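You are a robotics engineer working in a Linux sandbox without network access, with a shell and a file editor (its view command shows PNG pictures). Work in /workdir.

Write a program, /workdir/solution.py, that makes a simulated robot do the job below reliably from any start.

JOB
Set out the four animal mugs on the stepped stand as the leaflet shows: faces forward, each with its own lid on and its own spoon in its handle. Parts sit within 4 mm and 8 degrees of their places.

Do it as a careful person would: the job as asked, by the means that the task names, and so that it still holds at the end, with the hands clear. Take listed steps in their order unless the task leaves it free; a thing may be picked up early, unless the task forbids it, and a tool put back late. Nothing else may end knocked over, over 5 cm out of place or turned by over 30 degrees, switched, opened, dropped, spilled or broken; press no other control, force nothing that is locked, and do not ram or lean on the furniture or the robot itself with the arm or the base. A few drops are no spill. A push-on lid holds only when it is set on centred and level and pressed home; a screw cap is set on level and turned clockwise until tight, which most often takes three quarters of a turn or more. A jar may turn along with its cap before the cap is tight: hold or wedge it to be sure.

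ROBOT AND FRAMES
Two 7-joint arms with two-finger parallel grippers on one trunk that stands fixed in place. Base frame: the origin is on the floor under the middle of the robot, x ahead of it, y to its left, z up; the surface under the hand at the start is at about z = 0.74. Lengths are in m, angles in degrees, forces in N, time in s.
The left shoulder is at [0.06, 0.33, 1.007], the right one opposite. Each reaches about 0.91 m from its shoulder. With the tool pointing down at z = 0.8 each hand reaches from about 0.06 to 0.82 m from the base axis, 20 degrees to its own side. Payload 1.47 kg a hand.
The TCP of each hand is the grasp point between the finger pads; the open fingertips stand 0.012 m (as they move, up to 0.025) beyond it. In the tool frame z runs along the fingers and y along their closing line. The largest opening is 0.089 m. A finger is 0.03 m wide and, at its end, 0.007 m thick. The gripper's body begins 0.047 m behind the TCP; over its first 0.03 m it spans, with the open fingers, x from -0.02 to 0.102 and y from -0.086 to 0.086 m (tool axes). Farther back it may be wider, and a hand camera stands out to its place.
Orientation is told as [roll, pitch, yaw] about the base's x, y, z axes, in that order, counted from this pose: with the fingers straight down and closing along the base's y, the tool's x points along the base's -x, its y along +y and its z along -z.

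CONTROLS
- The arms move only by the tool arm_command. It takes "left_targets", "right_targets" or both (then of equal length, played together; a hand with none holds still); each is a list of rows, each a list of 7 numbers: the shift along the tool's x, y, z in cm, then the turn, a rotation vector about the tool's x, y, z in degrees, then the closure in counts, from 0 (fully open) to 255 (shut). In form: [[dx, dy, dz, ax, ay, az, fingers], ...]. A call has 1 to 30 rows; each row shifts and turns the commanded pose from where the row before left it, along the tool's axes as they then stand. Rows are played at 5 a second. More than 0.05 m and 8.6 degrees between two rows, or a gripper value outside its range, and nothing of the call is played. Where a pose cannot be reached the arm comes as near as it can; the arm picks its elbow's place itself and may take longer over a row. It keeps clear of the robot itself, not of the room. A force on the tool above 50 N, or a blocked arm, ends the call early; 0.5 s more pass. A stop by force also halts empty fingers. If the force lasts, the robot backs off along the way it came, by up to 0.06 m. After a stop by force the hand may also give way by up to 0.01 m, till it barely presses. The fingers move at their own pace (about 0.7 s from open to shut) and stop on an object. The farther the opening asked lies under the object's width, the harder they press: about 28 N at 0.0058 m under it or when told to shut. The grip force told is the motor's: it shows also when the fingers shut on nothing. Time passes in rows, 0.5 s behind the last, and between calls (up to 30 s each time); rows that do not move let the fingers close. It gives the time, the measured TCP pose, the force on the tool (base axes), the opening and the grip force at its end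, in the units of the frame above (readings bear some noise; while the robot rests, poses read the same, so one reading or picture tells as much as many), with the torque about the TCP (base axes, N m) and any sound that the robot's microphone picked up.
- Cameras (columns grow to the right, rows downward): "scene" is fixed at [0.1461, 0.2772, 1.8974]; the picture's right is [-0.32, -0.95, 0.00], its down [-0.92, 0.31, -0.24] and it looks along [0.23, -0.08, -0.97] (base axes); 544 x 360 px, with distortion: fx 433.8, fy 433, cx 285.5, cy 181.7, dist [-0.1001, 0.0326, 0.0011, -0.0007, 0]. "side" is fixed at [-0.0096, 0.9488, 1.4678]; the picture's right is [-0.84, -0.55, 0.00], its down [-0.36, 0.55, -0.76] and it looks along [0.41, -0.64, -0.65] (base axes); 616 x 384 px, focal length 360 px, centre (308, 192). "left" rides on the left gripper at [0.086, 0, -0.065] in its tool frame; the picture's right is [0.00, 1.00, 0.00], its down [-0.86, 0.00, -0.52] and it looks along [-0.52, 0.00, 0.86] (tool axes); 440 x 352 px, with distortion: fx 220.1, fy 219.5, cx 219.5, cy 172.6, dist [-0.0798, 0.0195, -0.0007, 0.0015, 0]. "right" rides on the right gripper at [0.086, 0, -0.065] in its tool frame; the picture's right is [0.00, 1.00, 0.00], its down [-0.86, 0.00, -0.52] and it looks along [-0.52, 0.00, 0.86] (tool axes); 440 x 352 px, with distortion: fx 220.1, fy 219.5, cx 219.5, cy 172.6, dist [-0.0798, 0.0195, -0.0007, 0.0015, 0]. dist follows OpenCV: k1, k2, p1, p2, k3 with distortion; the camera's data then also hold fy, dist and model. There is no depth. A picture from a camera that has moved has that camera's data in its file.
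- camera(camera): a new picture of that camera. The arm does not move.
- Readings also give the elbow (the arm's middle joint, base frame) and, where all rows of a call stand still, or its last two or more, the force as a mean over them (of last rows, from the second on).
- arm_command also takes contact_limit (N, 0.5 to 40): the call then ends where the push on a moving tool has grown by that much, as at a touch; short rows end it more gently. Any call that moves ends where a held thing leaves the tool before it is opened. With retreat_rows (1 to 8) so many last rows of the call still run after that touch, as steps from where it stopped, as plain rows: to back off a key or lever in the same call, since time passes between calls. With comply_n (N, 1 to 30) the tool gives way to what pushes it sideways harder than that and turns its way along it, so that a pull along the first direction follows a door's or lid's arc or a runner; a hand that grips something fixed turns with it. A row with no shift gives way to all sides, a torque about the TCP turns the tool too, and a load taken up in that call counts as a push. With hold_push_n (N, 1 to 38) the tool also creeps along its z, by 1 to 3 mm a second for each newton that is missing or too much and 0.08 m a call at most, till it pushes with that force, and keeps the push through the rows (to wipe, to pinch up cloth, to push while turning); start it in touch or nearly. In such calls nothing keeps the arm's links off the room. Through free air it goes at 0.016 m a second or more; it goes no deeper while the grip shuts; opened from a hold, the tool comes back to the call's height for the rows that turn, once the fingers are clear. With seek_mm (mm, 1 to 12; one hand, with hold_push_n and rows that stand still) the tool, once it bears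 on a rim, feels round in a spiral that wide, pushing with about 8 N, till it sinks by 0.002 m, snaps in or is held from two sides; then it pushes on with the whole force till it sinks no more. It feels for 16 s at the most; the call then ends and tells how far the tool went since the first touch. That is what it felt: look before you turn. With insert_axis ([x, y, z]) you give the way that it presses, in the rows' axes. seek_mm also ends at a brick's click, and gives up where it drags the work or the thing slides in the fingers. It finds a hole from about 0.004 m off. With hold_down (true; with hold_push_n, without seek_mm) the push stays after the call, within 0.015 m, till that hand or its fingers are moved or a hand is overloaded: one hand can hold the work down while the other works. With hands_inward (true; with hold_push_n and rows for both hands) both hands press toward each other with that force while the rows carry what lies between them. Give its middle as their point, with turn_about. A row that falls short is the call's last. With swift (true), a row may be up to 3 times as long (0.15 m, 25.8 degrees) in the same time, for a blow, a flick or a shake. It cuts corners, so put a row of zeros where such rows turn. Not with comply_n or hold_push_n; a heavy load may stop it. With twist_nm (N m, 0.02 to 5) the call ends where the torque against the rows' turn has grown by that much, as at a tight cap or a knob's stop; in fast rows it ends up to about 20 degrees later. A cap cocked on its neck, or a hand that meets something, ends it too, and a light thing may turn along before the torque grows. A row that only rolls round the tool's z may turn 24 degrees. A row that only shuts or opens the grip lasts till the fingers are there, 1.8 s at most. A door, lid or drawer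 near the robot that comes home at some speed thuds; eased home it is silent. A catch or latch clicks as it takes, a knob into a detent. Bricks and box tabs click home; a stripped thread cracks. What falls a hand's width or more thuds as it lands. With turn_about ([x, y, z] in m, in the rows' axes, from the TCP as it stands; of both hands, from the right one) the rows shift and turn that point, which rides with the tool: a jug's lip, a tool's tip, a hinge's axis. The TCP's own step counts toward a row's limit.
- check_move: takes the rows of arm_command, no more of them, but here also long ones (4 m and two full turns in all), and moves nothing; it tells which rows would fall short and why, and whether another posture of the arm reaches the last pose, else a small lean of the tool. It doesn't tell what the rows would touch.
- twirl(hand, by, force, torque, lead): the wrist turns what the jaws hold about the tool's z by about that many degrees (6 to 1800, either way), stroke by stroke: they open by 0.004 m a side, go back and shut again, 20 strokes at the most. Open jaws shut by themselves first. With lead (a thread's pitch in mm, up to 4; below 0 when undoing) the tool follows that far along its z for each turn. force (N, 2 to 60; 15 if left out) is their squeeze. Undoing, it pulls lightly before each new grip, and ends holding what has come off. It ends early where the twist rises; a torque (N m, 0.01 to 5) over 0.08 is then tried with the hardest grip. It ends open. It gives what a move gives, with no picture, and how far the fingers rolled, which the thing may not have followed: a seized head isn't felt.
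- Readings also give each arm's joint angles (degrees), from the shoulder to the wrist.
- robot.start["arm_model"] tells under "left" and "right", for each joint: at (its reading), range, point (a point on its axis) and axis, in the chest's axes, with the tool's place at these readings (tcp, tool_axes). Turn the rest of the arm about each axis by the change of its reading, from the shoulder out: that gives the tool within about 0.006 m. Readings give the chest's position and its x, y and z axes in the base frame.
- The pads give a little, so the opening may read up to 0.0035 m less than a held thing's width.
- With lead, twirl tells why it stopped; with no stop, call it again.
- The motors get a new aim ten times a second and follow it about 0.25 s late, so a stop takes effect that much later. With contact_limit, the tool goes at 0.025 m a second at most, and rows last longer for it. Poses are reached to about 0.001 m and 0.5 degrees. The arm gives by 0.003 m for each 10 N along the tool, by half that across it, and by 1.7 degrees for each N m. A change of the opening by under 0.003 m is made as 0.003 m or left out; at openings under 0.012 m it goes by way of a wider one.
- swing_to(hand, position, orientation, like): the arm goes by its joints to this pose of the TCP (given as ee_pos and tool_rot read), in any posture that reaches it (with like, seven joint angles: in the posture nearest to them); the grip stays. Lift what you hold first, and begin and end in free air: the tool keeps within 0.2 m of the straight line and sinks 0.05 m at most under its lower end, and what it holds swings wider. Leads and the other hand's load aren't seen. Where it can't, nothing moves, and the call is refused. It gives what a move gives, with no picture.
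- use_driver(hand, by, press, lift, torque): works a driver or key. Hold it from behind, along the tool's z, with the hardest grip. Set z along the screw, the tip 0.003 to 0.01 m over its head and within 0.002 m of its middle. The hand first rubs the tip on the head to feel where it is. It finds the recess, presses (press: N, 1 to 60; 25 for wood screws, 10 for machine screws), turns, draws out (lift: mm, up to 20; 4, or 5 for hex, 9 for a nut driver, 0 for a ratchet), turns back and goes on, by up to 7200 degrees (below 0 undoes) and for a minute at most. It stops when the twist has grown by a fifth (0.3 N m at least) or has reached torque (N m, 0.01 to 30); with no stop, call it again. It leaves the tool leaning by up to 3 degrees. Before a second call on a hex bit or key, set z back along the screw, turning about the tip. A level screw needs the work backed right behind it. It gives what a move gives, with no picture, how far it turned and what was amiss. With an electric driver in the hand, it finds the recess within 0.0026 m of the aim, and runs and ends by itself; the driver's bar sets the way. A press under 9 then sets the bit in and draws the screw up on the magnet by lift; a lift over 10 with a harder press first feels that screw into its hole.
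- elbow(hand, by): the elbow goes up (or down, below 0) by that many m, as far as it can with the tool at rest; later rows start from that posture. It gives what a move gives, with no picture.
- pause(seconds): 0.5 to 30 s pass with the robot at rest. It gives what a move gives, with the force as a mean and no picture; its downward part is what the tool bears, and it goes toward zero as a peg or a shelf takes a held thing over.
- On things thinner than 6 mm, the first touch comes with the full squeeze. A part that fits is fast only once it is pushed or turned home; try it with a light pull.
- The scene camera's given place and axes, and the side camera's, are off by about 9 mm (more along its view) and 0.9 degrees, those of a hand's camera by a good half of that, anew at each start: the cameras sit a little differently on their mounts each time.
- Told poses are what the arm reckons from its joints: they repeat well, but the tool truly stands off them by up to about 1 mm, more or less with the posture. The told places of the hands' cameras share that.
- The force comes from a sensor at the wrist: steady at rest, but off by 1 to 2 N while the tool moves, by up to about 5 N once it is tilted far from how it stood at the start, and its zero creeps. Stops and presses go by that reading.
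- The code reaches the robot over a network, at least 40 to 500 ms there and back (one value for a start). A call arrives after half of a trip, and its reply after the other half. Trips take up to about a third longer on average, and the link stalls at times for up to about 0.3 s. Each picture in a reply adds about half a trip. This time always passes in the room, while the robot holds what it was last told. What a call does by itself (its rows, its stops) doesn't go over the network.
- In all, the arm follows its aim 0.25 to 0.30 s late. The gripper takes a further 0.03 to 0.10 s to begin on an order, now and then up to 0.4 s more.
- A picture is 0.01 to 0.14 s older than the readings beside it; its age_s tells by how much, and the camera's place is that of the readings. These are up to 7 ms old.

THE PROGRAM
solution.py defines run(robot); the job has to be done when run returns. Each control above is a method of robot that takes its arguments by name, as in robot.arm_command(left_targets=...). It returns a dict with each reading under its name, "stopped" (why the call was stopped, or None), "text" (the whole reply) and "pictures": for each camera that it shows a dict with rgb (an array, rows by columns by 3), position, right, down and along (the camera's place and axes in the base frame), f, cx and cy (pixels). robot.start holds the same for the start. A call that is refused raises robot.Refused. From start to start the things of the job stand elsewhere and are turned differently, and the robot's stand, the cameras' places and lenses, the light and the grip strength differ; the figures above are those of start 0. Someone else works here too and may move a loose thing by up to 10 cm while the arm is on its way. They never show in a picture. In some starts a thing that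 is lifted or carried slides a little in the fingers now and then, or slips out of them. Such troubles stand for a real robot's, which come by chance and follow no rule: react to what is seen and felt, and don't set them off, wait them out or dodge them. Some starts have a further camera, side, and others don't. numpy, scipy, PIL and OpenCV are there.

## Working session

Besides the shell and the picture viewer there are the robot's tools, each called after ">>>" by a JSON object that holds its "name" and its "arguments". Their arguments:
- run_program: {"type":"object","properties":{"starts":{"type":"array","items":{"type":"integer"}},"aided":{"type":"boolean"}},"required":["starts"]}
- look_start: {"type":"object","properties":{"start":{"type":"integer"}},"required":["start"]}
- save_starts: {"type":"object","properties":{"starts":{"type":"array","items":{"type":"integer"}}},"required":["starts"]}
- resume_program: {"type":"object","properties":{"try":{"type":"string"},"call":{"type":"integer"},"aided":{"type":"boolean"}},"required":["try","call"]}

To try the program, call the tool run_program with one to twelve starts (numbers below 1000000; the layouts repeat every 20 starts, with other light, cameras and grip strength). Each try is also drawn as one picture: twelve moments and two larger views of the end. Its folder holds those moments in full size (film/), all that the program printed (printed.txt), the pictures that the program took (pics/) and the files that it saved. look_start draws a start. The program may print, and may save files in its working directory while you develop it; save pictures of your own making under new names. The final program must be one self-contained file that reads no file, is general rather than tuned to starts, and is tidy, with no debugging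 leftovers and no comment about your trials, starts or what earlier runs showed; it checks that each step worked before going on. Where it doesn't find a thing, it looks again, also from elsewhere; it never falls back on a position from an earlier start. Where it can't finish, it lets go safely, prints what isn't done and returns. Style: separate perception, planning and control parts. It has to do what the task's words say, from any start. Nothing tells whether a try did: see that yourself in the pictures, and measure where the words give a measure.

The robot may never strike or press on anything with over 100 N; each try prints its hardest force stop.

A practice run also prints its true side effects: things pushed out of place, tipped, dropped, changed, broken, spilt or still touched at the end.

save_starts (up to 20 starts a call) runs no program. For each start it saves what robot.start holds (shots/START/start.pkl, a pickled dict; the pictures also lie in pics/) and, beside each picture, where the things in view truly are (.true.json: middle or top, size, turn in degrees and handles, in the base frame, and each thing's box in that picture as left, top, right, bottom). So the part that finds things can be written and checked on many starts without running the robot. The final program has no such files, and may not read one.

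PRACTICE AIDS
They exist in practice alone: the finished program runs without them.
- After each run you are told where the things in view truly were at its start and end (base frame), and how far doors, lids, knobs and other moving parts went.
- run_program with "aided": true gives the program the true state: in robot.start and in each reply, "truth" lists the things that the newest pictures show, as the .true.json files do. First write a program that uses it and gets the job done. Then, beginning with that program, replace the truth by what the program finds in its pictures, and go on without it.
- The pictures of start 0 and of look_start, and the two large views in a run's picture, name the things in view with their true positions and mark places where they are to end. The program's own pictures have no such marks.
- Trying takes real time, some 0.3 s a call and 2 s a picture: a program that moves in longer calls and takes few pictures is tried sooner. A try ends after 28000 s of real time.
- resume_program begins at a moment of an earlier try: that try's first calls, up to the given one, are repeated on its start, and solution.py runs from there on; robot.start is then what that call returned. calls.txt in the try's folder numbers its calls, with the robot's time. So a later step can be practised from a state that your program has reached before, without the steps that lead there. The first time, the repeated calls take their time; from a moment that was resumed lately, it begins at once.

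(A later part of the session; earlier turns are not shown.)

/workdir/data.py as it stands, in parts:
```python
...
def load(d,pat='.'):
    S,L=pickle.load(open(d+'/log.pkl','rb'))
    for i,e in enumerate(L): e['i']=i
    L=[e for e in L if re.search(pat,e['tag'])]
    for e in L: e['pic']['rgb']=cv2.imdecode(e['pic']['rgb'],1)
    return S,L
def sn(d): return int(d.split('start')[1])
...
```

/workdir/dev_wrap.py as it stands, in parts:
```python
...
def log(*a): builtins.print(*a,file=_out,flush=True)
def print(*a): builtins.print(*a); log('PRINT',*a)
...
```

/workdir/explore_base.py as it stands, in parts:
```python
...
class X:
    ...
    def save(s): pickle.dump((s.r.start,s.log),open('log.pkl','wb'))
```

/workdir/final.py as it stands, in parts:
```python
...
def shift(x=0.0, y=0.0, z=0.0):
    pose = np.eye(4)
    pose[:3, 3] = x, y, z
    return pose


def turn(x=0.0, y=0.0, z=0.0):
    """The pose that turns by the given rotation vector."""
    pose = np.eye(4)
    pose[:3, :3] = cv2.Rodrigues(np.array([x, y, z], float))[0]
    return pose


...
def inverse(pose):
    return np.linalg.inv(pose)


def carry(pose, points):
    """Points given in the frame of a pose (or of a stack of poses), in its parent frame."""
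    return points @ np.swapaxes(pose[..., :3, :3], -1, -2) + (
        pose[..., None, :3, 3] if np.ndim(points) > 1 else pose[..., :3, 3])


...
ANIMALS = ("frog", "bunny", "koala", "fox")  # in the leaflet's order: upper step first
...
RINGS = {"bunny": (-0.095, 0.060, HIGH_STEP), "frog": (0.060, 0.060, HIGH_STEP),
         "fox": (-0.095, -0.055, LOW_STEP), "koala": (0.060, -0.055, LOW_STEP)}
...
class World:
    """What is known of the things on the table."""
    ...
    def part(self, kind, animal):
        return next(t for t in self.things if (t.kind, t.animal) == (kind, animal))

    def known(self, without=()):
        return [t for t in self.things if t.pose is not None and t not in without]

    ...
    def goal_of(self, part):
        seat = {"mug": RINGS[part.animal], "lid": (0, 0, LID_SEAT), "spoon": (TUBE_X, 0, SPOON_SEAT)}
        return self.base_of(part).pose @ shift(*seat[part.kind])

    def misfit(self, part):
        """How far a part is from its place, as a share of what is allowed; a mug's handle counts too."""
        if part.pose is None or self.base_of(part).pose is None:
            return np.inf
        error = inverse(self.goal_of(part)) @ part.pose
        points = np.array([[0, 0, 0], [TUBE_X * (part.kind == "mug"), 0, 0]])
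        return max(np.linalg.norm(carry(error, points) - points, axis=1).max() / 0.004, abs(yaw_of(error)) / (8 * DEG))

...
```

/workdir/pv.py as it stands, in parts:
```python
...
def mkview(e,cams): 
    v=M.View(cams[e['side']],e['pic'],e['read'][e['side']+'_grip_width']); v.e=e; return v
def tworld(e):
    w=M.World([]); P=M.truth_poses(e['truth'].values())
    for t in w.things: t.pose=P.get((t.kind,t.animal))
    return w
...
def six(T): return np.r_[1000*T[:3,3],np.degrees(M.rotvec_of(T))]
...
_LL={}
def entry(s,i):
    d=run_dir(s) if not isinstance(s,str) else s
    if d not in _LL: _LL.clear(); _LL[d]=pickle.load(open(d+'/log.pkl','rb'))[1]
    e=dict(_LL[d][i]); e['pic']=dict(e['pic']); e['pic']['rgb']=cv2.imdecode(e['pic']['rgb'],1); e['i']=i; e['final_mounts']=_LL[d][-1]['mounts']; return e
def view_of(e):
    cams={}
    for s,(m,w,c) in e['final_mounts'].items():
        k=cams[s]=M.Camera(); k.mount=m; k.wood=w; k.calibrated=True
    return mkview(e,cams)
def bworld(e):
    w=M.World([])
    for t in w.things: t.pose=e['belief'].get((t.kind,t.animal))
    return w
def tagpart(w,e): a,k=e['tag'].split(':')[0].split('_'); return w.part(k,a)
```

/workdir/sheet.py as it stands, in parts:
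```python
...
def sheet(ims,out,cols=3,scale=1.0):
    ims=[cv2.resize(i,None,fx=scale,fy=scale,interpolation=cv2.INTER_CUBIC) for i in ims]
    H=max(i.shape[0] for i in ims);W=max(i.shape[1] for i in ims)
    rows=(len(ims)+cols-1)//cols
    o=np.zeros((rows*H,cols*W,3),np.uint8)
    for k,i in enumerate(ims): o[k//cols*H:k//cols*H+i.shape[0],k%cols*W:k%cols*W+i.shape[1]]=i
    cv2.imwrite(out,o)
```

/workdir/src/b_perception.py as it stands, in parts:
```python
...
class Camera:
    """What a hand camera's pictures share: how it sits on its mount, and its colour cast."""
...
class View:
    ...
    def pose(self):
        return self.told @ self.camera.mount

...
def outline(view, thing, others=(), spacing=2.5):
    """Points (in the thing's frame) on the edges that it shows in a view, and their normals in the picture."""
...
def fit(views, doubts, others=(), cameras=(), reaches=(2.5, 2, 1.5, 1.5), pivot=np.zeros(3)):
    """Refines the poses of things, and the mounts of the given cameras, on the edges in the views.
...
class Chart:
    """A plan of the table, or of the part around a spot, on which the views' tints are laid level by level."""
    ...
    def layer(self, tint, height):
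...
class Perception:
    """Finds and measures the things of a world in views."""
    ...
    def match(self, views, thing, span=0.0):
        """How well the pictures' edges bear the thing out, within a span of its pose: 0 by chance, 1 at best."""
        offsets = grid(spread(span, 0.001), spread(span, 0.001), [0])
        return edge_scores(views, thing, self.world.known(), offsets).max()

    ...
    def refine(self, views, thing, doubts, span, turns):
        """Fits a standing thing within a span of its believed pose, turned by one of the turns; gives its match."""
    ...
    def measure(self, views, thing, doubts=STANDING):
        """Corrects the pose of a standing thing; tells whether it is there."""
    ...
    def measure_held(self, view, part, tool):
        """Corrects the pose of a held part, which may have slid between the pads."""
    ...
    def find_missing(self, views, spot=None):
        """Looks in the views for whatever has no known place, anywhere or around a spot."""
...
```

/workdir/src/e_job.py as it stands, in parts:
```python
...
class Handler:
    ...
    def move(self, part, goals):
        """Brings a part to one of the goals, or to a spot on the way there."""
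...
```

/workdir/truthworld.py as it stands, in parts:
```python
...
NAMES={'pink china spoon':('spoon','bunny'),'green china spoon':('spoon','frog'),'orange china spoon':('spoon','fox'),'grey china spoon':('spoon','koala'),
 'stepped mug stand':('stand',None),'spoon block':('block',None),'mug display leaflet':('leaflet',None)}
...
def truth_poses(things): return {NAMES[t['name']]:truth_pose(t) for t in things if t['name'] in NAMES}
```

```bash
cd /workdir && cat truthworld.py | head -40; head -30 runs/022_start319/dev.txt | cut -c1-420 | sed 's/  */ /g'; cat > t_acc.py <<'EOF'
from pv import *
import glob,collections
np.set_printoptions(precision=1,suppress=True,linewidth=220)
R={}
for d in sorted(glob.glob('runs/01[3-9]*')+glob.glob('runs/02*')):
    try: log=pickle.load(open(d+'/log.pkl','rb'))[1]
    except Exception as ex: continue
    e=log[-1]
    if not e['truth'] or e['belief'].get(('stand',None)) is None: continue
    R[d]=(int(d.split('start')[1])%20,e['belief'],M.truth_poses(e['truth'].values()),e['mounts'])
pickle.dump(R,open('acc.pkl','wb'))
by=collections.defaultdict(list)
for d,(l,b,t,m) in R.items(): by[l].append(six(M.inverse(t['stand',None])@b['stand',None])[[0,1,5]])
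for l in sorted(by): print(l,len(by[l]),np.mean(by[l],0),np.std(by[l],0), np.round(np.array(by[l])[:,2],2))
EOF
export OMP_NUM_THREADS=1 OPENBLAS_NUM_THREADS=1; python t_acc.py
```

```text
# development helpers: truth -> poses
NAMES={'pink china spoon':('spoon','bunny'),'green china spoon':('spoon','frog'),'orange china spoon':('spoon','fox'),'grey china spoon':('spoon','koala'),
 'stepped mug stand':('stand',None),'spoon block':('block',None),'mug display leaflet':('leaflet',None)}
for _a in ANIMALS:
    for _k in ('mug','lid'): NAMES[f'{_a} {_k}']=(_k,_a)
def truth_pose(t):
    kind=NAMES[t['name']][0]; c=t['centre']; T=upright(c[0],c[1],t['foot_top_z'][0],t['yaw']*DEG)
    if kind=='mug': T=T@shift(x=-0.0175)
    if kind=='leaflet': T=T@shift(y=-0.0965)
    return T
def truth_poses(things): return {NAMES[t['name']]:truth_pose(t) for t in things if t['name'] in NAMES}
 n40 p9 choose leaflet [0.83, 0.67] m0.87
 n40 p9 choose carton [0.98, 0.75] m0.43
 n40 p9 choose frog lid [0.94, 0.49, 0.26] m0.45
 n40 p9 choose bunny lid [0.96, 0.5, 0.37] m0.55
 n40 p9 choose fox lid [0.76, 0.25, 0.22] m0.52
 n40 p9 choose koala lid [0.99, 0.54, 0.51] m0.52
 n40 p9 choose frog mug [1.19, 0.87, 0.84] m0.50
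 n40 p9 choose bunny mug [1.25, 0.87, 0.86] m0.68
 n40 p9 choose fox mug [0.86, 0.63, 0.62] m0.58
 n40 p9 choose koala mug [0.98, 0.91, 0.89] m0.26
 n40 p9 choose block [0.73, 0.51, 0.42] m0.29
 n40 p9 find_missing(10) still missing: []
 n69 p17 measure block ok m0.50 d[-0.7 0.3 0.1] err[-0.5 1. -0. 0.2]
 n69 p17 find_missing(18) still missing: []
survey n69 p17 glare {'left': 0.0, 'right': 0.0} [array([-1.9, 4.6, -3. , -0. , 0.2, 0. ]), array([ 4.6, -1.7, -0.4, -0.3, 0.2, -0.6])]
 frog mug err[-0.5 0.2 -0. -0.3] | bunny mug err[-0. 0.6 0. -0.1] | koala mug err[-912.9 -839.5 0. -140.6] | fox mug err[-0.1 0.5 0. 0.4] | frog lid err[ -0.2 1.3 -0. 179.9] | bunny lid err[ -0. 1.2 -0. -179.9] | koala lid err[ -0.3 1.5 -0. 179.8] | fox lid err[-0.4 -1.1 -0. 0.2] | frog spoon err[-0.4 1.1 -0. 0.2] | bunny spoon err[-0.4 0.9 -0. 0.2] | koala spoon err[-0.4 0.8
frog mug left grasp[ 0. 0. 180.] cost1.0 t 145.2
 n75 p18 measure frog mug ok m0.66 d[ 0.4 0.4 -0. ] err[-0.1 0.5 -0. -0.3]
 n78 p19 measure frog mug ok m0.75 d[-0. 0.1 -0.1] err[-0.1 0.6 0. -0.4]
 n84 p20 held frog mug m0.68 d[-0.5 0.2 0.2 0.2 0.2 -0. ] togoal[-0.8 0.4 30. 0.1 0.2 -0.1] err[-0.6 -0.3 -0. -0.1]
 n88 p21 held frog mug m0.74 d[-0.2 -0.3 0. -0. -0.1 0. ] togoal[-0.7 -0. 0.6 0. 0.1 -0. ] err[-0.5 0.3 0.6 -0.1]
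 n92 p22 measure frog mug ok m0.69 d[ 0.4 0.1 -0.1] err[-0.1 0.4 0. -0.1]
 n92 p22 placed frog mug togoal[-0.3 0.1 -0. -0.1]
bunny mug left grasp[ 0. 0. 180.] cost0.0 t 184.2
 n95 p23 measure bunny mug ok m0.67 d[-0.1 -0.4 -0.2] err[-0.1 0.1 0. -0.4]
 n98 p24 measure bunny mug ok m0.66 d[0.2 0.1 0. ] err[ 0.2 0.2 0. -0.3]
 n105 p25 held bunny mug m0.62 d[-1.1 -0.3 -0.1 -0. 0.2 0. ] togoal[-1.7 -0.1 30. -0. 0.2 0.3] err[-0.5 -0.4 0. 0.3]
 n109 p26 held bunny mug m0.65 d[-0.3 0.2 0.1 0.2 -0. -0.1] togoal[-1. 0.1 0.6 0.1 0.2 -0.3] err[-0.7 -0.2 0.6 -0.3]
 n113 p27 measure bunny mug ok m0.59 d[0.5 0.2 0.1] err[-0.2 -0. 0. -0.2]
 n113 p27 placed bunny mug togoal[-0.4 0.3 0. -0.2]
0 2 [-0.2 -0.2  0.1] [0.6 0.8 0. ] [0.1 0.1]
1 2 [-0.9 -0.9  0.3] [0.7 0.3 0. ] [0.3 0.2]
2 4 [0.3 0.  0.3] [0.3 0.1 0.1] [0.5 0.1 0.4 0.3]
3 3 [-0.1 -0.2  0. ] [0.5 0.1 0.1] [ 0.1  0.  -0.1]
4 3 [ 0.4  0.5 -0.4] [0.2 0.3 0. ] [-0.4 -0.4 -0.4]
5 2 [-0.3 -0.1  0.4] [0.  0.1 0. ] [0.3 0.4]
6 2 [ 0.7 -0.2 -0.1] [0.7 0.2 0.1] [ 0.1 -0.2]
7 2 [-0.5  0.1  0. ] [0.1 0.5 0.1] [-0.   0.1]
8 2 [ 0.4  0.6 -0.4] [0.6 0.3 0. ] [-0.3 -0.4]
9 2 [ 0.4 -0.5  0.3] [0.5 0.3 0. ] [0.3 0.3]
10 2 [0.7 0.7 0.1] [0.8 0.6 0.1] [-0.1  0.2]
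11 3 [-0.2  0.7 -0.1] [0.1 0.6 0.1] [-0.  -0.2 -0.2]
12 4 [ 1.2  0.7 -0.2] [0.4 0.5 0.1] [-0.2 -0.2 -0.2 -0. ]
13 5 [-0.1  0.6 -0.1] [0.6 0.6 0.1] [-0.  -0.2 -0.  -0.  -0.2]
14 2 [-0.1 -0.6  0.3] [0.1 0.5 0.1] [0.2 0.4]
15 2 [ 0.1 -0.2  0.3] [0.5 0.5 0. ] [0.2 0.3]
16 2 [ 0.   0.2 -0.6] [0.1 0.8 0. ] [-0.5 -0.6]
17 2 [-0.3 -0.3  0. ] [0.2 0.6 0.1] [-0.   0.1]
18 2 [-0.1 -0.3  0. ] [0.4 0.1 0.1] [-0.1  0.1]
19 2 [-0.5  0.6 -0.1] [0.3 0.5 0.1] [-0.2 -0. ]
```

```bash
cd /workdir && cat > t_acc2.py <<'EOF'
from pv import *
import glob,collections
np.set_printoptions(precision=1,suppress=True,linewidth=220)
R=pickle.load(open('acc.pkl','rb'))
by=collections.defaultdict(list)
for d,(l,b,t,m) in R.items(): by[l].append(six(M.inverse(t['stand',None])@b['stand',None]))
rows=[]
for d,(l,b,t,m) in R.items():
    if '015_' in d: continue
    S=t['stand',None]@M.turn(z=np.clip(np.mean(by[l],0)[5],-.5,.5)*M.DEG)
    for a in M.ANIMALS:
        G=S@M.shift(*M.RINGS[a]); B=b['stand',None]@M.shift(*M.RINGS[a])
        tm=t['mug',a]; 
        # centre of the box is what the truth gives; compare at that point
        P=lambda T: M.carry(T,np.array([.0175,0,0]))
        err=1000*(P(tm)-P(G))[:2]; st=1000*(P(B)-P(G))[:2]; bm=1000*(P(b['mug',a])-P(B))[:2]; me=1000*(P(tm)-P(b['mug',a]))[:2]
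        yaw=six(M.inverse(G)@tm)[5]
        if np.linalg.norm(err)>20: continue
        rows.append((d[5:],a,err,st,bm,me,yaw,S[:2,:2].T@err))
for k,n in ((2,'total'),(3,'stand belief'),(4,'believed misfit'),(5,'true-believed'),(7,'total, stand frame')):
    A=np.array([r[k] for r in rows]); print(n,A.mean(0),A.std(0),np.percentile(np.linalg.norm(A,axis=1),[50,90,99,100]))
print('yaw',np.mean([r[6] for r in rows]),np.std([r[6] for r in rows]))
for a in M.ANIMALS: print(a,np.mean([r[7] for r in rows if r[1]==a],0),np.std([r[7] for r in rows if r[1]==a],0))
for r in sorted(rows,key=lambda r:-np.linalg.norm(r[2]))[:14]: print(*r[:6],round(r[6],1))
print(len(rows))
EOF
export OMP_NUM_THREADS=1 OPENBLAS_NUM_THREADS=1; python t_acc2.py
```

```text
total [ 0.5 -0.2] [0.9 0.9] [1.1 2.1 3.5 3.6]
stand belief [ 0.1 -0. ] [0.7 0.7] [0.8 1.6 2.  2.2]
believed misfit [-0.3 -0.5] [6.5 8.8] [ 0.9  1.8 82.8 95.3]
true-believed [0.7 0.4] [6.6 8.7] [ 0.8  1.6 82.7 93.9]
total, stand frame [0.2 0.4] [1.  0.8] [1.1 2.1 3.5 3.6]
yaw -0.2567746824211274 0.6500920393298514
frog [0.2 0.4] [1.  0.7]
bunny [0.2 0.5] [0.9 0.9]
koala [0.5 0.3] [1.  0.9]
fox [-0.   0.4] [1.  0.8]
021_start212 fox [ 0.4 -3.6] [ 1.  -1.4] [-1.1 -0.1] [ 0.5 -2.1] -0.8
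022_start313 koala [ 2.1 -2.8] [ 0.2 -0.6] [ 1.1 -1.4] [ 0.7 -0.8] -0.9
020_start213 frog [-3.1  1.6] [-0.1  1.1] [0.1 0.1] [-3.1  0.3] -1.9
013_start211 bunny [ 0.8 -3.3] [-0.3  0.4] [ 1.7 -4. ] [-0.6  0.2] 1.1
022_start316 koala [1.5 2.5] [0.8 0.3] [1.9 1.6] [-1.2  0.6] -0.5
022_start311 bunny [ 2.8 -0.3] [1.2 0. ] [ 1.6 -0.4] [-0.1  0.1] 0.1
022_start319 koala [ 0.8 -2.7] [1.1 0.2] [-0.1 -1.8] [-0.3 -1.1] -0.9
021_start212 bunny [ 2.4 -1.2] [ 1.  -1.6] [ 1.8 -0.5] [-0.5  0.8] 0.2
013_start210 fox [ 1.3 -2.3] [ 1.4 -1.4] [-0.2 -1. ] [0.1 0.1] -0.1
019_start306 bunny [ 2.5 -0.8] [ 1.5 -0.1] [ 0.3 -0.5] [ 0.7 -0.2] -0.9
021_start212 koala [ 1.6 -1.7] [ 0.9 -1.4] [ 0.8 -0.9] [-0.1  0.7] 0.2
022_start312 koala [ 1.6 -1.7] [ 0.1 -0.7] [ 0.1 -0.3] [ 1.4 -0.6] 0.2
022_start311 koala [ 2.2 -0.6] [1.  0.2] [ 0.6 -1.3] [0.5 0.5] 0.1
019_start301 fox [-1.8 -1.4] [-0.1 -1.2] [-0.6 -1.1] [-1.2  0.9] -1.3
192
```

```bash
cd /workdir && for p in "022_start313 koala" "022_start316 koala" "022_start311 bunny" "022_start319 koala" "013_start211 bunny"; do set -- $p; echo == $p; grep "$2 mug" runs/$1/dev.txt | grep -v 'choose\|review\|^   \|TRUE' | sed 's/  */ /g' | cut -c1-150 | tail -16 | grep -v shows; done; cat > t_push.py <<'EOF'
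from pv import *
import glob,collections
np.set_printoptions(precision=1,suppress=True,linewidth=220)
# how far a mug truly moves after it was set out
out=[]
for d in sorted(glob.glob('runs/01[349]*')+glob.glob('runs/022*')):
    log=pickle.load(open(d+'/log.pkl','rb'))[1]
    for a in M.ANIMALS:
        ii=[i for i,e in enumerate(log) if e['tag'].startswith(f'{a}_mug:move/verify')]
        if not ii: continue
        c=lambda e:np.array(e['truth'][f'{a} mug']['centre'])
        prev=c(log[ii[-1]])
        for i in range(ii[-1],len(log)):
            dd=1000*(c(log[i])-prev)
            if np.linalg.norm(dd)>1.5: print(d[5:],a,i,log[i]['tag'],dd)
            if np.linalg.norm(dd)>0: out.append(log[i]['tag'].split(':')[0].split('_')[-1]+':'+log[i]['tag'].split('/')[-1])
            prev=c(log[i])
print(collections.Counter(out))
EOF
export OMP_NUM_THREADS=1 OPENBLAS_NUM_THREADS=1; python t_push.py
```

```text
== 022_start313 koala
koala mug left grasp[ 0. 0. 130.] cost0.8 t 212.4
 n119 p28 measure koala mug ok m0.58 d[ 0.6 -0.3 1.2] err[ 0.3 0.1 -0. 0. ]
 n122 p29 measure koala mug ok m0.58 d[-0.2 0.2 -0. ] err[ 0.2 0.3 0. -0. ]
 n128 p30 held koala mug m0.52 d[-0.5 -0.2 -2.8 0.7 0.9 1.6] togoal[-0.9 -0.3 27.7 0.8 1.1 1.8] err[-0.6 1.5 1.7 -0.4]
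 n132 p31 held koala mug m0.58 d[-0. -0.3 0.1 0. 0. 0. ] togoal[ 0.5 -0.4 0.5 0.3 -0. -0.1] err[-0.2 0.9 0.5 -0.3]
 n136 p32 measure koala mug ok m0.54 d[ 0.2 -1. -0.2] err[ 0. 0.9 0. -0.5]
 n136 p32 placed koala mug togoal[ 0.7 -1.4 -0. -0.3]
 n271 p62 measure koala mug ok m0.55 d[ 0.3 -0.6 0. ] err[ 0.3 0.2 0. -0.5]
 n395 p87 measure koala mug ok m0.50 d[ 0. 0.7 -0. ] err[ 0.3 0.9 0. -0.5]
== 022_start316 koala
 n144 p33 measure koala mug ok m0.52 d[ 0.3 -0.5 -0. ] err[-0. -1.9 0. -0.1]
 n152 p34 held koala mug m0.47 d[-2.4 0.2 -8.7 -0.5 2.1 -0.9] togoal[-2.3 0.5 22. -0.5 2.2 -0.7] err[-1. 1.1 5. -2.3] TILT3
 n156 p35 held koala mug m0.53 d[ 0.3 -0. -0.2 0.6 -0. 0.6] togoal[ 0.2 -0.2 1.7 0.7 0.1 0.4] err[-0.3 2.1 1.7 -2.1] TILT3
 n160 p36 measure koala mug ok m0.57 d[0.2 0.4 1.6] err[0.5 0. 0. 0.4]
 n167 p37 measure koala mug ok m0.55 d[-0.2 -0.1 0. ] err[ 0.3 -0.1 -0. 0.5]
 n167 p37 placed koala mug togoal[ 0.2 0.2 -0. 2.1]
koala mug right grasp[ 0. 0. -140.] cost1.1 t 269.6
 n171 p38 measure koala mug ok m0.61 d[ 0.4 -0.6 -0.2] err[ 0.7 -0.7 -0. 0.2]
 n174 p39 measure koala mug ok m0.55 d[ 0.2 -0.3 0.1] err[ 0.9 -0.9 0. 0.3]
 n181 p40 held koala mug m0.54 d[ 0.3 -0.5 -0. -0.2 0.1 0.6] togoal[ 0.3 -0.9 29.9 -0.2 0.1 0.5] err[ 0.6 -0.4 -0.1 -0.1]
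 n185 p41 held koala mug m0.53 d[-0.2 0.4 0.1 0. 0. -0. ] togoal[-0.6 0.2 0.6 -0.1 0.1 -0. ] err[ 0.5 -0.8 0.6 0.4]
 n189 p42 measure koala mug ok m0.60 d[-0.4 0.1 0. ] err[ 1.1 -0.8 0. 0.4]
 n189 p42 placed koala mug togoal[-1. 0.3 -0. -0. ]
 n332 p72 measure koala mug ok m0.59 d[-0.3 -0.2 -0. ] err[ 0.8 -1. 0. 0.4]
 n467 p99 measure koala mug ok m0.43 d[ 0. 1.9 -0. ] err[0.8 0.9 0. 0.4]
== 022_start311 bunny
bunny mug left grasp[ 0. 0. 180.] cost0.3 t 195.9
 n97 p23 measure bunny mug ok m0.75 d[ 2.1 -1.5 -0.3] err[ 0.8 -1.4 0. 0.4]
 n100 p24 measure bunny mug ok m0.60 d[ 0.1 -0.1 -0.1] err[ 0.9 -1.5 0. 0.3]
 n106 p25 held bunny mug m0.62 d[-0. -0.2 1.5 0.2 0.5 0. ] togoal[-0.7 -0.3 31.7 0. 0.4 0. ] err[-0. -0.8 1.7 -0.2]
 n110 p26 held bunny mug m0.66 d[ 0.2 0.2 -0.1 0. -0. 0. ] togoal[0.5 1. 1.8 0.1 0.3 0. ] err[ 0.1 -0.5 1.8 -0.2]
 n114 p27 measure bunny mug ok m0.61 d[-0.2 0.5 -0.2] err[-0.1 0. 0. -0.3]
 n114 p27 placed bunny mug togoal[ 0.2 1.5 0. -0.1]
 n243 p55 measure bunny mug ok m0.55 d[ 0. -0. 0.] err[-0. -0. 0. -0.3]
 n270 p61 measure bunny mug ok m0.54 d[ 0.1 0. -0. ] err[ 0.1 -0. 0. -0.3]
 n450 p99 measure bunny mug ok m0.30 d[ 0. 0.2 -0. ] err[ 0.1 0.2 0. -0.3]
== 022_start319 koala
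 SETBACK move n113 p27: no way to bring the koala mug to its place
 SETBACK move n113 p27: no way to bring the koala mug to its place
 SETBACK move n113 p27: no way to bring the koala mug to its place
 n386 p83 measure koala mug FAIL m0.05 d[-0. 0. 0.] err[-912.9 -839.5 0. -140.6]
 n386 p83 measure koala mug ok m0.58 d[-0. -0. 0.] err[-0.2 0.5 -0. 0.3]
 n386 p83 FIND_AGAIN koala mug d[-1238.4 -70.5 -0. 0. -0. 140.9] err[-0.2 0.5 -0. 0.3]
koala mug left grasp[ 0. 0. 130.] cost0.8 t 680.4
 n390 p84 measure koala mug ok m0.64 d[ 0.1 -0.5 0. ] err[-0.1 -0. -0. 0.3]
 n393 p85 measure koala mug ok m0.61 d[-0. 0.1 -0.2] err[-0.1 0.1 -0. 0.1]
 n401 p86 held koala mug m0.58 d[-1.3 0.9 0.3 0.3 0.2 0. ] togoal[-2.6 1.5 30.1 0.3 0.5 0.3] err[-1.5 0.8 1.1 0.2]
 n405 p87 held koala mug m0.59 d[-0.4 -0.4 0.2 0.1 0.4 0.2] togoal[ 1.7 -0.3 0.9 0.1 0.1 -0. ] err[-1.2 0.1 0.9 -0.1]
 n409 p88 measure koala mug ok m0.52 d[-0. 0.2 0.1] err[-1.2 0.3 0. -0. ]
 n409 p88 placed koala mug togoal[ 1.7 -0.1 -0. 0. ]
 n433 p93 measure koala mug ok m0.61 d[ 0.1 0.1 -0. ] err[-1.1 0.5 0. -0. ]
 n462 p99 measure koala mug ok m0.44 d[ 0. -0.2 -0. ] err[-1.1 0.3 0. -0. ]
== 013_start211 bunny
PRINT bunny mug: no way to bring the bunny mug to its place
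 SETBACK move n457 p104: no way to bring the bunny mug to its place
PRINT bunny mug: no way to bring the bunny mug to its place
 SETBACK move n463 p106: no way to bring the bunny mug to its place
PRINT bunny mug: no way to bring the bunny mug to its place
 SETBACK move n463 p106: no way to bring the bunny mug to its place
PRINT bunny mug: no way to bring the bunny mug to its place
 SETBACK move n463 p106: no way to bring the bunny mug to its place
PRINT bunny mug: no way to bring the bunny mug to its place
 SETBACK move n463 p106: no way to bring the bunny mug to its place
PRINT bunny mug: no way to bring the bunny mug to its place
 SETBACK move n463 p106: no way to bring the bunny mug to its place
PRINT bunny mug: no way to bring the bunny mug to its place
 SETBACK move n463 p106: no way to bring the bunny mug to its place
PRINT bunny mug: no way to bring the bunny mug to its place
PRINT Not in place: bunny mug
013_start210 fox 104 fox_spoon:move/set_down/watch [ 0. -2.  0.]
013_start211 bunny 89 bunny_spoon:move/set_down/watch [ 0. -3.  0.]
014_start213 frog 89 frog_spoon:move/set_down/watch [2. 0. 0.]
014_start213 bunny 95 bunny_spoon:move/set_down/watch [2. 1. 0.]
022_start321 fox 92 fox_spoon:move/set_down/watch [-2.  0.  0.]
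022_start321 fox 94 fox_spoon:move/set_down/watch [2. 0. 0.]
Counter({'spoon:watch': 73, 'spoon:study_spoon': 18, 'lid:watch': 6, 'lid:verify': 1})
```

```bash
cd /workdir && cat >> t_acc2.py <<'EOF'
rows={'lid':[],'spoon':[]}
for d,(l,b,t,m) in R.items():
    if '015_' in d or '020_' in d or '021_' in d: continue
    S=t['stand',None]@M.turn(z=np.clip(np.mean(by[l],0)[5],-.5,.5)*M.DEG)
    for a in M.ANIMALS:
        G=S@M.shift(*M.RINGS[a])
        for k,seat in (('lid',(0,0,M.LID_SEAT)),('spoon',(M.TUBE_X,0,M.SPOON_SEAT))):
            e=six(M.inverse(G@M.shift(*seat))@t[k,a]); e2=six(M.inverse(t['mug',a]@M.shift(*seat))@t[k,a])
            if np.linalg.norm(e[:3])<20: rows[k].append(np.r_[e[[0,1,2,5]],e2[[0,1,2,5]]])
for k,A in rows.items():
    A=np.array(A); print(k,'to stand',A[:,:4].mean(0),A[:,:4].std(0),np.percentile(np.linalg.norm(A[:,:3],axis=1),[50,90,99,100]),'to mug',A[:,4:].mean(0),A[:,4:].std(0),np.percentile(np.linalg.norm(A[:,4:7],axis=1),[50,90,99,100]),np.abs(A[:,3]).max())
EOF
cat > t_diff.py <<'EOF'
# differential measurement of a mug against the stand, in the views at hover, at touch-down and after letting go
from pv import *
import pv,glob,collections
np.set_printoptions(precision=2,suppress=True,linewidth=220)
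R=pickle.load(open('acc.pkl','rb')); by=collections.defaultdict(list)
for d,(l,b,t,m) in R.items(): by[l].append(six(M.inverse(t['stand',None])@b['stand',None]))
rows=[]
for d in sorted(sum([glob.glob('runs/'+p+'*') for p in sys.argv[2:]],[])):
    entry(d,0); L=pv._LL[d]; l=R[d][0]; mean=np.clip(np.mean(by[l],0),-.5,.5)
    for i,e0 in enumerate(L):
        tag=e0['tag']
        if not re.search(r'_mug:move/(verify|set_down/watch)$',tag): continue
        e=entry(d,i); w=bworld(e); tw=tworld(e); mug=tagpart(w,e); v=view_of(e); P=M.Perception(w); tm=tw.part('mug',mug.animal)
        if mug.pose is None or tm.pose is None or np.linalg.norm((mug.pose-tm.pose)[:3,3])>.02: continue
        S=tw.stand.pose@M.shift(mean[0]/1000,mean[1]/1000)@M.turn(z=mean[5]*M.DEG); ring=M.shift(*M.RINGS[mug.animal]); c=M.shift(x=.0175)
        true=six(M.inverse(S@ring@c)@tm.pose@c)
        if np.linalg.norm(true[:2])>15: continue
        s0=w.stand.pose
        if tag.endswith('verify'): P.refine([v],mug,M.STANDING,.006,range(-12,13,3)); kind=2
        else: P.measure_held(v,mug,e['aim']); kind=int(true[2]<8)
        old=six(M.inverse(s0@ring@c)@mug.pose@c)
        n=len(M.outline(v,w.stand,w.known())[0])
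        M.fit([v],{w.stand:np.array([.002,.002,1e-5,1e-5,1e-5,1e-5])},w.known(),reaches=(3,2,1.5,1.5))
        new=six(M.inverse(w.stand.pose@ring@c)@mug.pose@c)
        rows.append(np.r_[kind,n,P.match([v],w.stand),true[[0,1,5]],old[[0,1,5]],new[[0,1,5]],sn(d),i])
np.save(sys.argv[1],np.array(rows))
EOF
export OMP_NUM_THREADS=1 OPENBLAS_NUM_THREADS=1; python t_acc2.py | tail -2; python t_diff.py d1.npy 014 019_start30 & python t_diff.py d2.npy 022 019_start31 013; wait; cat > t_diff2.py <<'EOF'
import numpy as np
np.set_printoptions(precision=2,suppress=True,linewidth=220)
A=np.vstack([np.load('d1.npy'),np.load('d2.npy')])
for k in range(3):
    B=A[A[:,0]==k]; print(k,len(B),'n',np.percentile(B[:,1],[0,10,50]),'m',np.percentile(B[:,2],[0,10,50]))
    for n,s in (('old',6),('new',9)):
        E=B[:,s:s+3]-B[:,3:6]; print('  ',n,E.mean(0),E.std(0),np.percentile(np.linalg.norm(E[:,:2],axis=1),[50,90,99,100]))
EOF
python t_diff2.py
```

```text
lid to stand [ 0.   0.7  0.  -0.4] [1.2 1.1 0.  0.9] [1.5 2.7 3.6 4.8] to mug [-0.2  0.2  0.  -0.2] [0.7 0.6 0.  0.6] [0.9 1.5 1.9 2.1] 3.0565396886267884
spoon to stand [ 0.2  0.1 -0.  -0.2] [1.1 1.1 0.  0.5] [1.3 2.3 3.5 4.3] to mug [ 0.  -0.  -0.   0.1] [0.5 0.6 0.  0.7] [0.7 1.1 1.5 1.7] 1.7463914272227747
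0 182 n [190.  315.  405.5] m [0.36 0.63 0.76]
   old [-0.37 -0.22 -0.02] [0.72 0.72 0.45] [0.87 1.66 2.63 3.57]
   new [-0.29  0.11 -0.02] [0.64 0.59 0.45] [0.64 1.45 2.55 2.85]
1 181 n [193. 304. 396.] m [0.31 0.62 0.75]
   old [-0.17 -0.22 -0.05] [0.61 0.66 0.42] [0.74 1.42 2.09 2.22]
   new [-0.07  0.16 -0.05] [0.52 0.51 0.42] [0.57 1.18 1.65 2.24]
2 184 n [190.  379.3 461.5] m [0.32 0.64 0.73]
   old [-0.08 -0.23  0.02] [0.52 0.56 0.36] [0.65 1.19 1.93 2.1 ]
   new [-0.01  0.03  0.02] [0.41 0.46 0.36] [0.5  0.98 1.4  1.46]
```

```bash
cd /workdir && cat > t_push.py <<'EOF'
from pv import *
import pv,glob,collections
np.set_printoptions(precision=2,suppress=True,linewidth=220)
rows=[]
for d in sorted(glob.glob('runs/01[349]*')+glob.glob('runs/022*')):
    log=pickle.load(open(d+'/log.pkl','rb'))[1]
    for a in M.ANIMALS:
        ii=[i for i,e in enumerate(log) if e['tag']==f'{a}_spoon:move/set_down/watch']
        jj=[i for i,e in enumerate(log) if e['tag']==f'{a}_spoon:move/reach_for']
        if not ii: continue
        t0=M.truth_poses(log[ii[0]]['truth'].values()); t1=M.truth_poses(log[min(ii[-1]+1,len(log)-1)]['truth'].values())
        push=six(M.inverse(t0['mug',a]@M.shift(x=.0175))@t1['mug',a]@M.shift(x=.0175))
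        e=log[ii[0]]; g=M.inverse(t0['mug',a])@e['aim']; side=np.sign(g[0,0]); lean=np.degrees(np.arcsin(g[0,2]))
        b=log[ii[0]+1]['belief']; em=six(M.inverse(t0['mug',a])@e['belief']['mug',a])
        tb=M.truth_poses(log[jj[-1]]['truth'].values()); bs=log[jj[-1]]['belief']['spoon',a]
        name=[n for n,k in M.NAMES.items() if k==('spoon',a)][0]
        es=1000*(M.carry(bs,np.array([0,0,.055]))-log[jj[-1]]['truth'][name]['centre'])@bs[:3,:3]
        es2=1000*(M.carry(e['belief']['spoon',a],np.array([0,0,.055]))-e['truth'][name]['centre'])@t0['mug',a][:3,:3]
        rows.append((sn(d),M.ANIMALS.index(a),e['side']=='left',side,lean,*push[[0,1,5]],em[0],es[0],es2[0],e['truth'][name]['tilt'],len(ii)))
A=np.array(rows,float); print(len(A),A[:,5:].mean(0),A[:,5:].std(0))
for s in(-1,1):
    for lo,hi in((-50,-20),(-20,-3),(-3,3),(3,20),(20,50)):
        B=A[(A[:,3]==s)&(A[:,4]>lo)&(A[:,4]<=hi)]
        if len(B): print(s,lo,hi,len(B),B[:,5:].mean(0),B[:,5:8].std(0))
print(np.corrcoef(A[:,5],A[:,8])[0,1],np.corrcoef(A[:,5],A[:,9])[0,1],np.corrcoef(A[:,5],A[:,10])[0,1])
print(A[(np.abs(A[:,5:7]).max(1)>1.3)|(A[:,-1]>2)])
EOF
export OMP_NUM_THREADS=1 OPENBLAS_NUM_THREADS=1; python t_push.py
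```

```text
172 [ 0.11 -0.15 -0.32 -0.06 -0.25 -0.1   0.93  2.01] [0.48 0.38 0.63 0.68 0.7  0.72 0.28 0.26]
-1 -20 -3 5 [ 0.61 -0.18 -0.2   0.84 -0.47 -0.36  1.    1.8 ] [0.8  0.39 0.4 ]
-1 -3 3 105 [ 0.1  -0.18 -0.37 -0.07 -0.33 -0.16  0.91  2.  ] [0.45 0.42 0.65]
-1 3 20 20 [ 0.06 -0.16 -0.3  -0.27 -0.2  -0.13  0.95  2.  ] [0.5  0.35 0.46]
-1 20 50 3 [ 0.33  0.01 -0.33  0.48  0.59  0.75  1.    2.33] [0.47 0.02 0.47]
1 -3 3 31 [ 0.07 -0.1  -0.32 -0.12 -0.06 -0.01  0.94  2.  ] [0.43 0.31 0.53]
1 3 20 6 [ 0.16  0.03 -0.    0.03 -0.12  0.26  1.    2.  ] [0.37 0.07 0.58]
1 20 50 2 [ 0.01 -0.14  1.   -0.48 -0.86  0.62  1.    3.  ] [0.99 0.05 1.  ]
0.25098628565999553 -0.3290910562861924 -0.16505599400446505
[[210.     2.     1.    -1.    24.21   0.    -0.     0.     0.18   1.14   1.51   1.     3.  ]
 [210.     3.     0.    -1.   -12.     2.     0.07   0.     1.14   0.06  -0.47   1.     2.  ]
 [211.     1.     1.    -1.     0.     3.    -0.     1.    -1.04  -1.36  -0.65   1.     2.  ]
 [213.     0.     0.     1.    36.22   1.    -0.09   2.    -0.2   -3.08   1.22   1.     4.  ]
 [321.     3.     1.    -1.    -0.1   -1.     0.09  -1.    -2.51   0.6    0.21   1.     4.  ]]
```

```bash
cd /workdir && cat > t_rev.py <<'EOF'
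from pv import *
import pv,glob,collections
R=pickle.load(open('acc.pkl','rb')); by=collections.defaultdict(list)
for d,(l,b,t,m) in R.items(): by[l].append(six(M.inverse(t['stand',None])@b['stand',None]))
rows=[]; rng=np.random.default_rng(0)
for d in sorted(sum([glob.glob('runs/'+p+'*') for p in sys.argv[2:]],[])):
    entry(d,0); L=pv._LL[d]; l=R[d][0]; mean=np.clip(np.mean(by[l],0),-.5,.5)
    if L[-1]['tag']!='review': continue
    es=[entry(d,len(L)-2),entry(d,len(L)-1)]; vs=[view_of(e) for e in es]; vs[1].camera=vs[0].camera if es[0]['side']==es[1]['side'] else vs[1].camera
    tw=tworld(es[1]); S=tw.stand.pose@M.shift(mean[0]/1000,mean[1]/1000)@M.turn(z=mean[5]*M.DEG); c=M.shift(x=.0175)
    for kick in (0,1):
        w=bworld(es[1]); P=M.Perception(w)
        if any(p.pose is None or w.misfit(p)>3 for p in w.parts): continue
        before={a:six(M.inverse(w.goal_of(w.part('mug',a))@c)@w.part('mug',a).pose@c) for a in M.ANIMALS}
        if kick:
            for a in M.ANIMALS:
                an=rng.uniform(0,6.28); m=w.part('mug',a); w.move(m,m.pose@M.shift(.003*np.cos(an),.003*np.sin(an))@M.turn(z=rng.normal()*2*M.DEG))
        P.measure(vs,w.stand,M.UNTURNED)
        for a in M.ANIMALS:
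            mug=w.part('mug',a); ring=M.shift(*M.RINGS[a])
            ok=P.measure(vs,mug)
            true=six(M.inverse(S@ring@c)@tw.part('mug',a).pose@c); new=six(M.inverse(w.goal_of(mug)@c)@mug.pose@c)
            rows.append(np.r_[kick,ok,P.match(vs,mug),true[[0,1,5]],before[a][[0,1,5]],new[[0,1,5]],sn(d),M.ANIMALS.index(a)])
np.save(sys.argv[1],np.array(rows))
EOF
export OMP_NUM_THREADS=1 OPENBLAS_NUM_THREADS=1; python t_rev.py d1.npy 014 019_start30 & python t_rev.py d2.npy 022 013; wait; sed -i 's/range(3)/range(2)/' t_diff2.py; python t_diff2.py;  python - <<'EOF'
import numpy as np
np.set_printoptions(precision=2,suppress=True,linewidth=220)
A=np.vstack([np.load('/workdir/d1.npy'),np.load('/workdir/d2.npy')])
E=A[:,9:12]-A[:,3:6]; print(A[(np.linalg.norm(E[:,:2],axis=1)>1.6)|(np.abs(E[:,2])>2)])
EOF
```

```text
0 156 n [1. 1. 1.] m [0.28 0.34 0.4 ]
   old [-0.18  0.07  0.31] [0.54 0.68 0.59] [0.69 1.4  2.06 2.23]
   new [-0.27 -0.18  0.1 ] [0.46 0.91 1.73] [0.74 1.34 4.06 5.19]
1 156 n [1. 1. 1.] m [0.28 0.33 0.4 ]
   old [-0.18  0.07  0.31] [0.54 0.68 0.59] [0.69 1.4  2.06 2.23]
   new [-0.25 -0.18  0.14] [0.48 0.94 1.75] [0.74 1.4  4.03 5.13]
[[  0.     1.     0.45 ...  -3.28 212.     0.  ]
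 [  1.     1.     0.45 ...  -3.35 212.     0.  ]
 [  0.     1.     0.45 ...  -0.31 213.     0.  ]
 ...
 [  1.     1.     0.31 ...  -1.51 320.     2.  ]
 [  1.     1.     0.31 ...   1.06 320.     3.  ]
 [  0.     1.     0.43 ...  -2.28 321.     0.  ]]
```

```bash
cd /workdir && cat > t_sp.py <<'EOF'
from pv import *
import pv,glob,collections
rows=[]; D=M.DEG
for d in sorted(sum([glob.glob('runs/'+p+'*') for p in sys.argv[2:]],[])):
    entry(d,0); L=pv._LL[d]
    for a in M.ANIMALS:
        ii=[i for i,e in enumerate(L) if e['tag']==f'{a}_spoon:move/set_down/watch']
        if not ii: continue
        e=entry(d,ii[0]); v=view_of(e); tw=tworld(e); tm=tw.part('mug',a).pose
        name=[n for n,k in M.NAMES.items() if k==('spoon',a)][0]; tc=np.array(e['truth'][name]['centre'])
        row=[sn(d),M.ANIMALS.index(a)]
        ex=lambda p,q:1000*(p-q)@tm[:3,:3]
        for doubts in (M.HELD_EDGE_ON,np.array([.001,.001,1e-5,D,1e-5,1e-5]),np.array([.001,.001,.001,D,1e-5,1e-5]),np.array([.0003,.001,.0004,D,1e-5,1e-5])):
            w=bworld(e); sp=w.part('spoon',a)
            pivot=M.carry(M.inverse(sp.pose),e['aim'][:3,3])
            M.fit([v],{sp:doubts},w.known(),reaches=(4,3,2,1.5),pivot=pivot)
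            row+=list(ex(M.carry(sp.pose,np.array([0,0,.055])),tc)[[0,2]])
        keep=sp.pose
        for var in range(4):
            w=bworld(e); w.part('spoon',a).pose=keep; mug=w.part('mug',a); P=M.Perception(w)
            if var in(1,3): P.measure([v],w.stand,M.UNTURNED)
            P.measure([v],mug,M.SIDEWAYS if var<2 else M.UNTURNED)
            row+=list(ex(M.carry(mug.pose,np.array([.0175,0,0])),M.carry(tm,np.array([.0175,0,0])))[:1])
        rows.append(row)
np.save(sys.argv[1],np.array(rows))
EOF
export OMP_NUM_THREADS=1 OPENBLAS_NUM_THREADS=1; python t_sp.py d1.npy 014 019 & python t_sp.py d2.npy 022 013; wait; cat > t_sp2.py <<'EOF'
import numpy as np
np.set_printoptions(precision=2,suppress=True,linewidth=220)
A=np.vstack([np.load('/workdir/d1.npy'),np.load('/workdir/d2.npy')]); print(len(A),A[:,2:].mean(0),A[:,2:].std(0),sep='\n')
for s in range(4):
    for m in range(4):
        E=A[:,2+2*s]-A[:,10+m]; print(s,m,'%.2f %.2f'%(E.mean(),E.std()),np.percentile(np.abs(E),[50,90,98,100]))
EOF
python t_sp2.py
```

```text
172
[-0.1   0.63  0.16 -0.32  0.17 -0.12 -0.07 -0.28 -0.06 -0.06 -0.01 -0.03]
[0.72 1.28 0.81 0.78 0.79 0.76 0.71 0.78 0.67 0.79 0.67 0.63]
0 0 -0.03 0.85 [0.54 1.37 2.01 3.15]
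0 1 -0.04 0.90 [0.52 1.38 2.3  3.6 ]
0 2 -0.09 0.81 [0.5  1.22 1.68 3.88]
0 3 -0.06 0.77 [0.48 1.22 1.7  3.18]
1 0 0.23 0.92 [0.66 1.45 2.42 3.32]
1 1 0.22 0.95 [0.63 1.51 2.39 3.77]
1 2 0.17 0.91 [0.57 1.48 2.14 3.65]
1 3 0.20 0.88 [0.56 1.45 2.04 3.36]
2 0 0.23 0.90 [0.63 1.42 2.44 3.33]
2 1 0.23 0.93 [0.65 1.53 2.34 3.78]
2 2 0.18 0.88 [0.51 1.42 2.15 3.73]
2 3 0.20 0.84 [0.54 1.36 1.94 3.41]
3 0 -0.01 0.85 [0.53 1.36 2.04 3.18]
3 1 -0.01 0.90 [0.56 1.38 2.27 3.63]
3 2 -0.06 0.82 [0.49 1.26 1.7  3.86]
3 3 -0.04 0.78 [0.49 1.24 1.71 3.21]
```

```bash
cd /workdir && cat t_survey.py; cat > t_x.py <<'EOF'
from pv import *
d='runs/022_start319'; es=[entry(d,i) for i in range(10)]
cams={s:M.Camera() for s in('left','right')}; vs=[mkview(e,cams) for e in es]
w=M.World([]); P=M.Perception(w); ch=P.choose
def choose(views,t,peaks,*a,**k):
    r=ch(views,t,peaks,*a,**k)
    if t.kind=='mug' and t.animal=='koala':
        for s,p in sorted(peaks,key=lambda p:-p[0]): print(round(float(s),2),np.round(p[:3,3],3))
        print(t.pose[:3,3])
    return r
P.choose=choose; P.find_missing(vs); print(P.table)
ch=M.Chart(vs); ims=[]
for t in('wood','koala','pale'):
    im=cv2.cvtColor((255*ch.layer(t,M.TABLE+(0 if t=='wood' else .072))).clip(0,255).astype(np.uint8),cv2.COLOR_GRAY2BGR)
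    cv2.polylines(im,[((P.table-ch.low)/ch.CELL).round().astype(np.int32)],True,(0,0,255)); ims.append(cv2.resize(im,None,fx=2,fy=2))
sheet(ims,'v/a.png',3)
EOF
export OMP_NUM_THREADS=1 OPENBLAS_NUM_THREADS=1; python t_x.py
```

```text
from pv import *
import pv
src=open('src/b_perception.py').read()
log=[]
class P2(M.Perception):
    def refine(s,views,t,*a):
        m=super().refine(views,t,*a); log.append((t,m,t.pose)); return m
    def choose(s,views,t,peaks,*a,**k):
        del log[:]; r=super().choose(views,t,peaks,*a,**k); pk=sorted(peaks,key=lambda p:-p[0])
        T=s.T.get((t.kind,t.animal)); 
        if T is None or t.kind=='leaflet': return r
        sc=[(np.sqrt(max(m,0)*min(p[0],1)),np.linalg.norm((pose-T)[:2,3])<.012 and (t.kind=='lid' or abs(M.yaw_of(M.inverse(T)@pose))<.15),m,p[0]) for (_,m,pose),p in zip(log,pk)]
        good=max([x for x in sc if x[1]],default=(0,0,0,0)); bad=max([x for x in sc if not x[1]],default=(0,0,0,0))
        if good[0]-bad[0]<0.15 or t.kind=='block': print('  ',t,'good %.2f (m%.2f s%.2f) bad %.2f (m%.2f s%.2f)'%(good[0],*good[2:],bad[0],*bad[2:]),[round(float(p[0]),2) for p in pk[:3]],end='')
        return r
for d in sorted(sum([glob.glob('runs/'+p+'*') for p in sys.argv[1:]],[])):
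    entry(d,0); L=pv._LL[d]; S=pickle.load(open(d+'/log.pkl','rb'))[0]
    chest=np.array(S['chest position']); w=M.World([M.Arm(S['arm_model'][s],chest).shoulder for s in('left','right')]); P=P2(w)
    idx=[i for i,e in enumerate(L) if e['tag']=='survey/overlook']; P.T=M.truth_poses(L[max(i for i,e in enumerate(L) if e['tag']=='survey')]['truth'].values())
    print(sn(d),end=''); P.find_missing([mkview(entry(d,i),P.cameras) for i in idx])
    print('',[str(t) for t in w.things if t.pose is None or (t.kind,t.animal) in P.T and t.kind!='leaflet' and np.linalg.norm((t.pose-P.T[t.kind,t.animal])[:2,3])>.012],flush=True)
1.02 [1.06 0.18 0.74]
0.94 [ 1.06 -0.42  0.74]
0.87 [ 1.06 -0.08  0.74]
0.87 [1.06 0.26 0.74]
0.67 [0.36 0.07 0.76]
0.64 [0.38 0.16 0.76]
0.62 [0.38 0.04 0.76]
0.62 [0.33 0.07 0.76]
0.56 [0.4  0.15 0.8 ]
0.54 [0.42 0.17 0.8 ]
0.54 [0.42 0.09 0.8 ]
0.52 [0.43 0.13 0.8 ]Traceback (most recent call last):
  File "/workdir/t_x.py", line 11, in <module>
    P.choose=choose; P.find_missing(vs); print(P.table)
                     ~~~~~~~~~~~~~~^^^^
  File "src/b_perception.py", line 675, in find_missing
    self.find_part(views, world.part(kind, animal), spot)
    ~~~~~~~~~~~~~~^^^^^^^^^^^^^^^^^^^^^^^^^^^^^^^^^^^^^^^
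  File "src/b_perception.py", line 622, in find_part
    self.choose(views, part, peaks)
    ~~~~~~~~~~~^^^^^^^^^^^^^^^^^^^^
  File "/workdir/t_x.py", line 9, in choose
    print(t.pose[:3,3])
          ~~~~~~^^^^^^
TypeError: 'NoneType' object is not subscriptable
```

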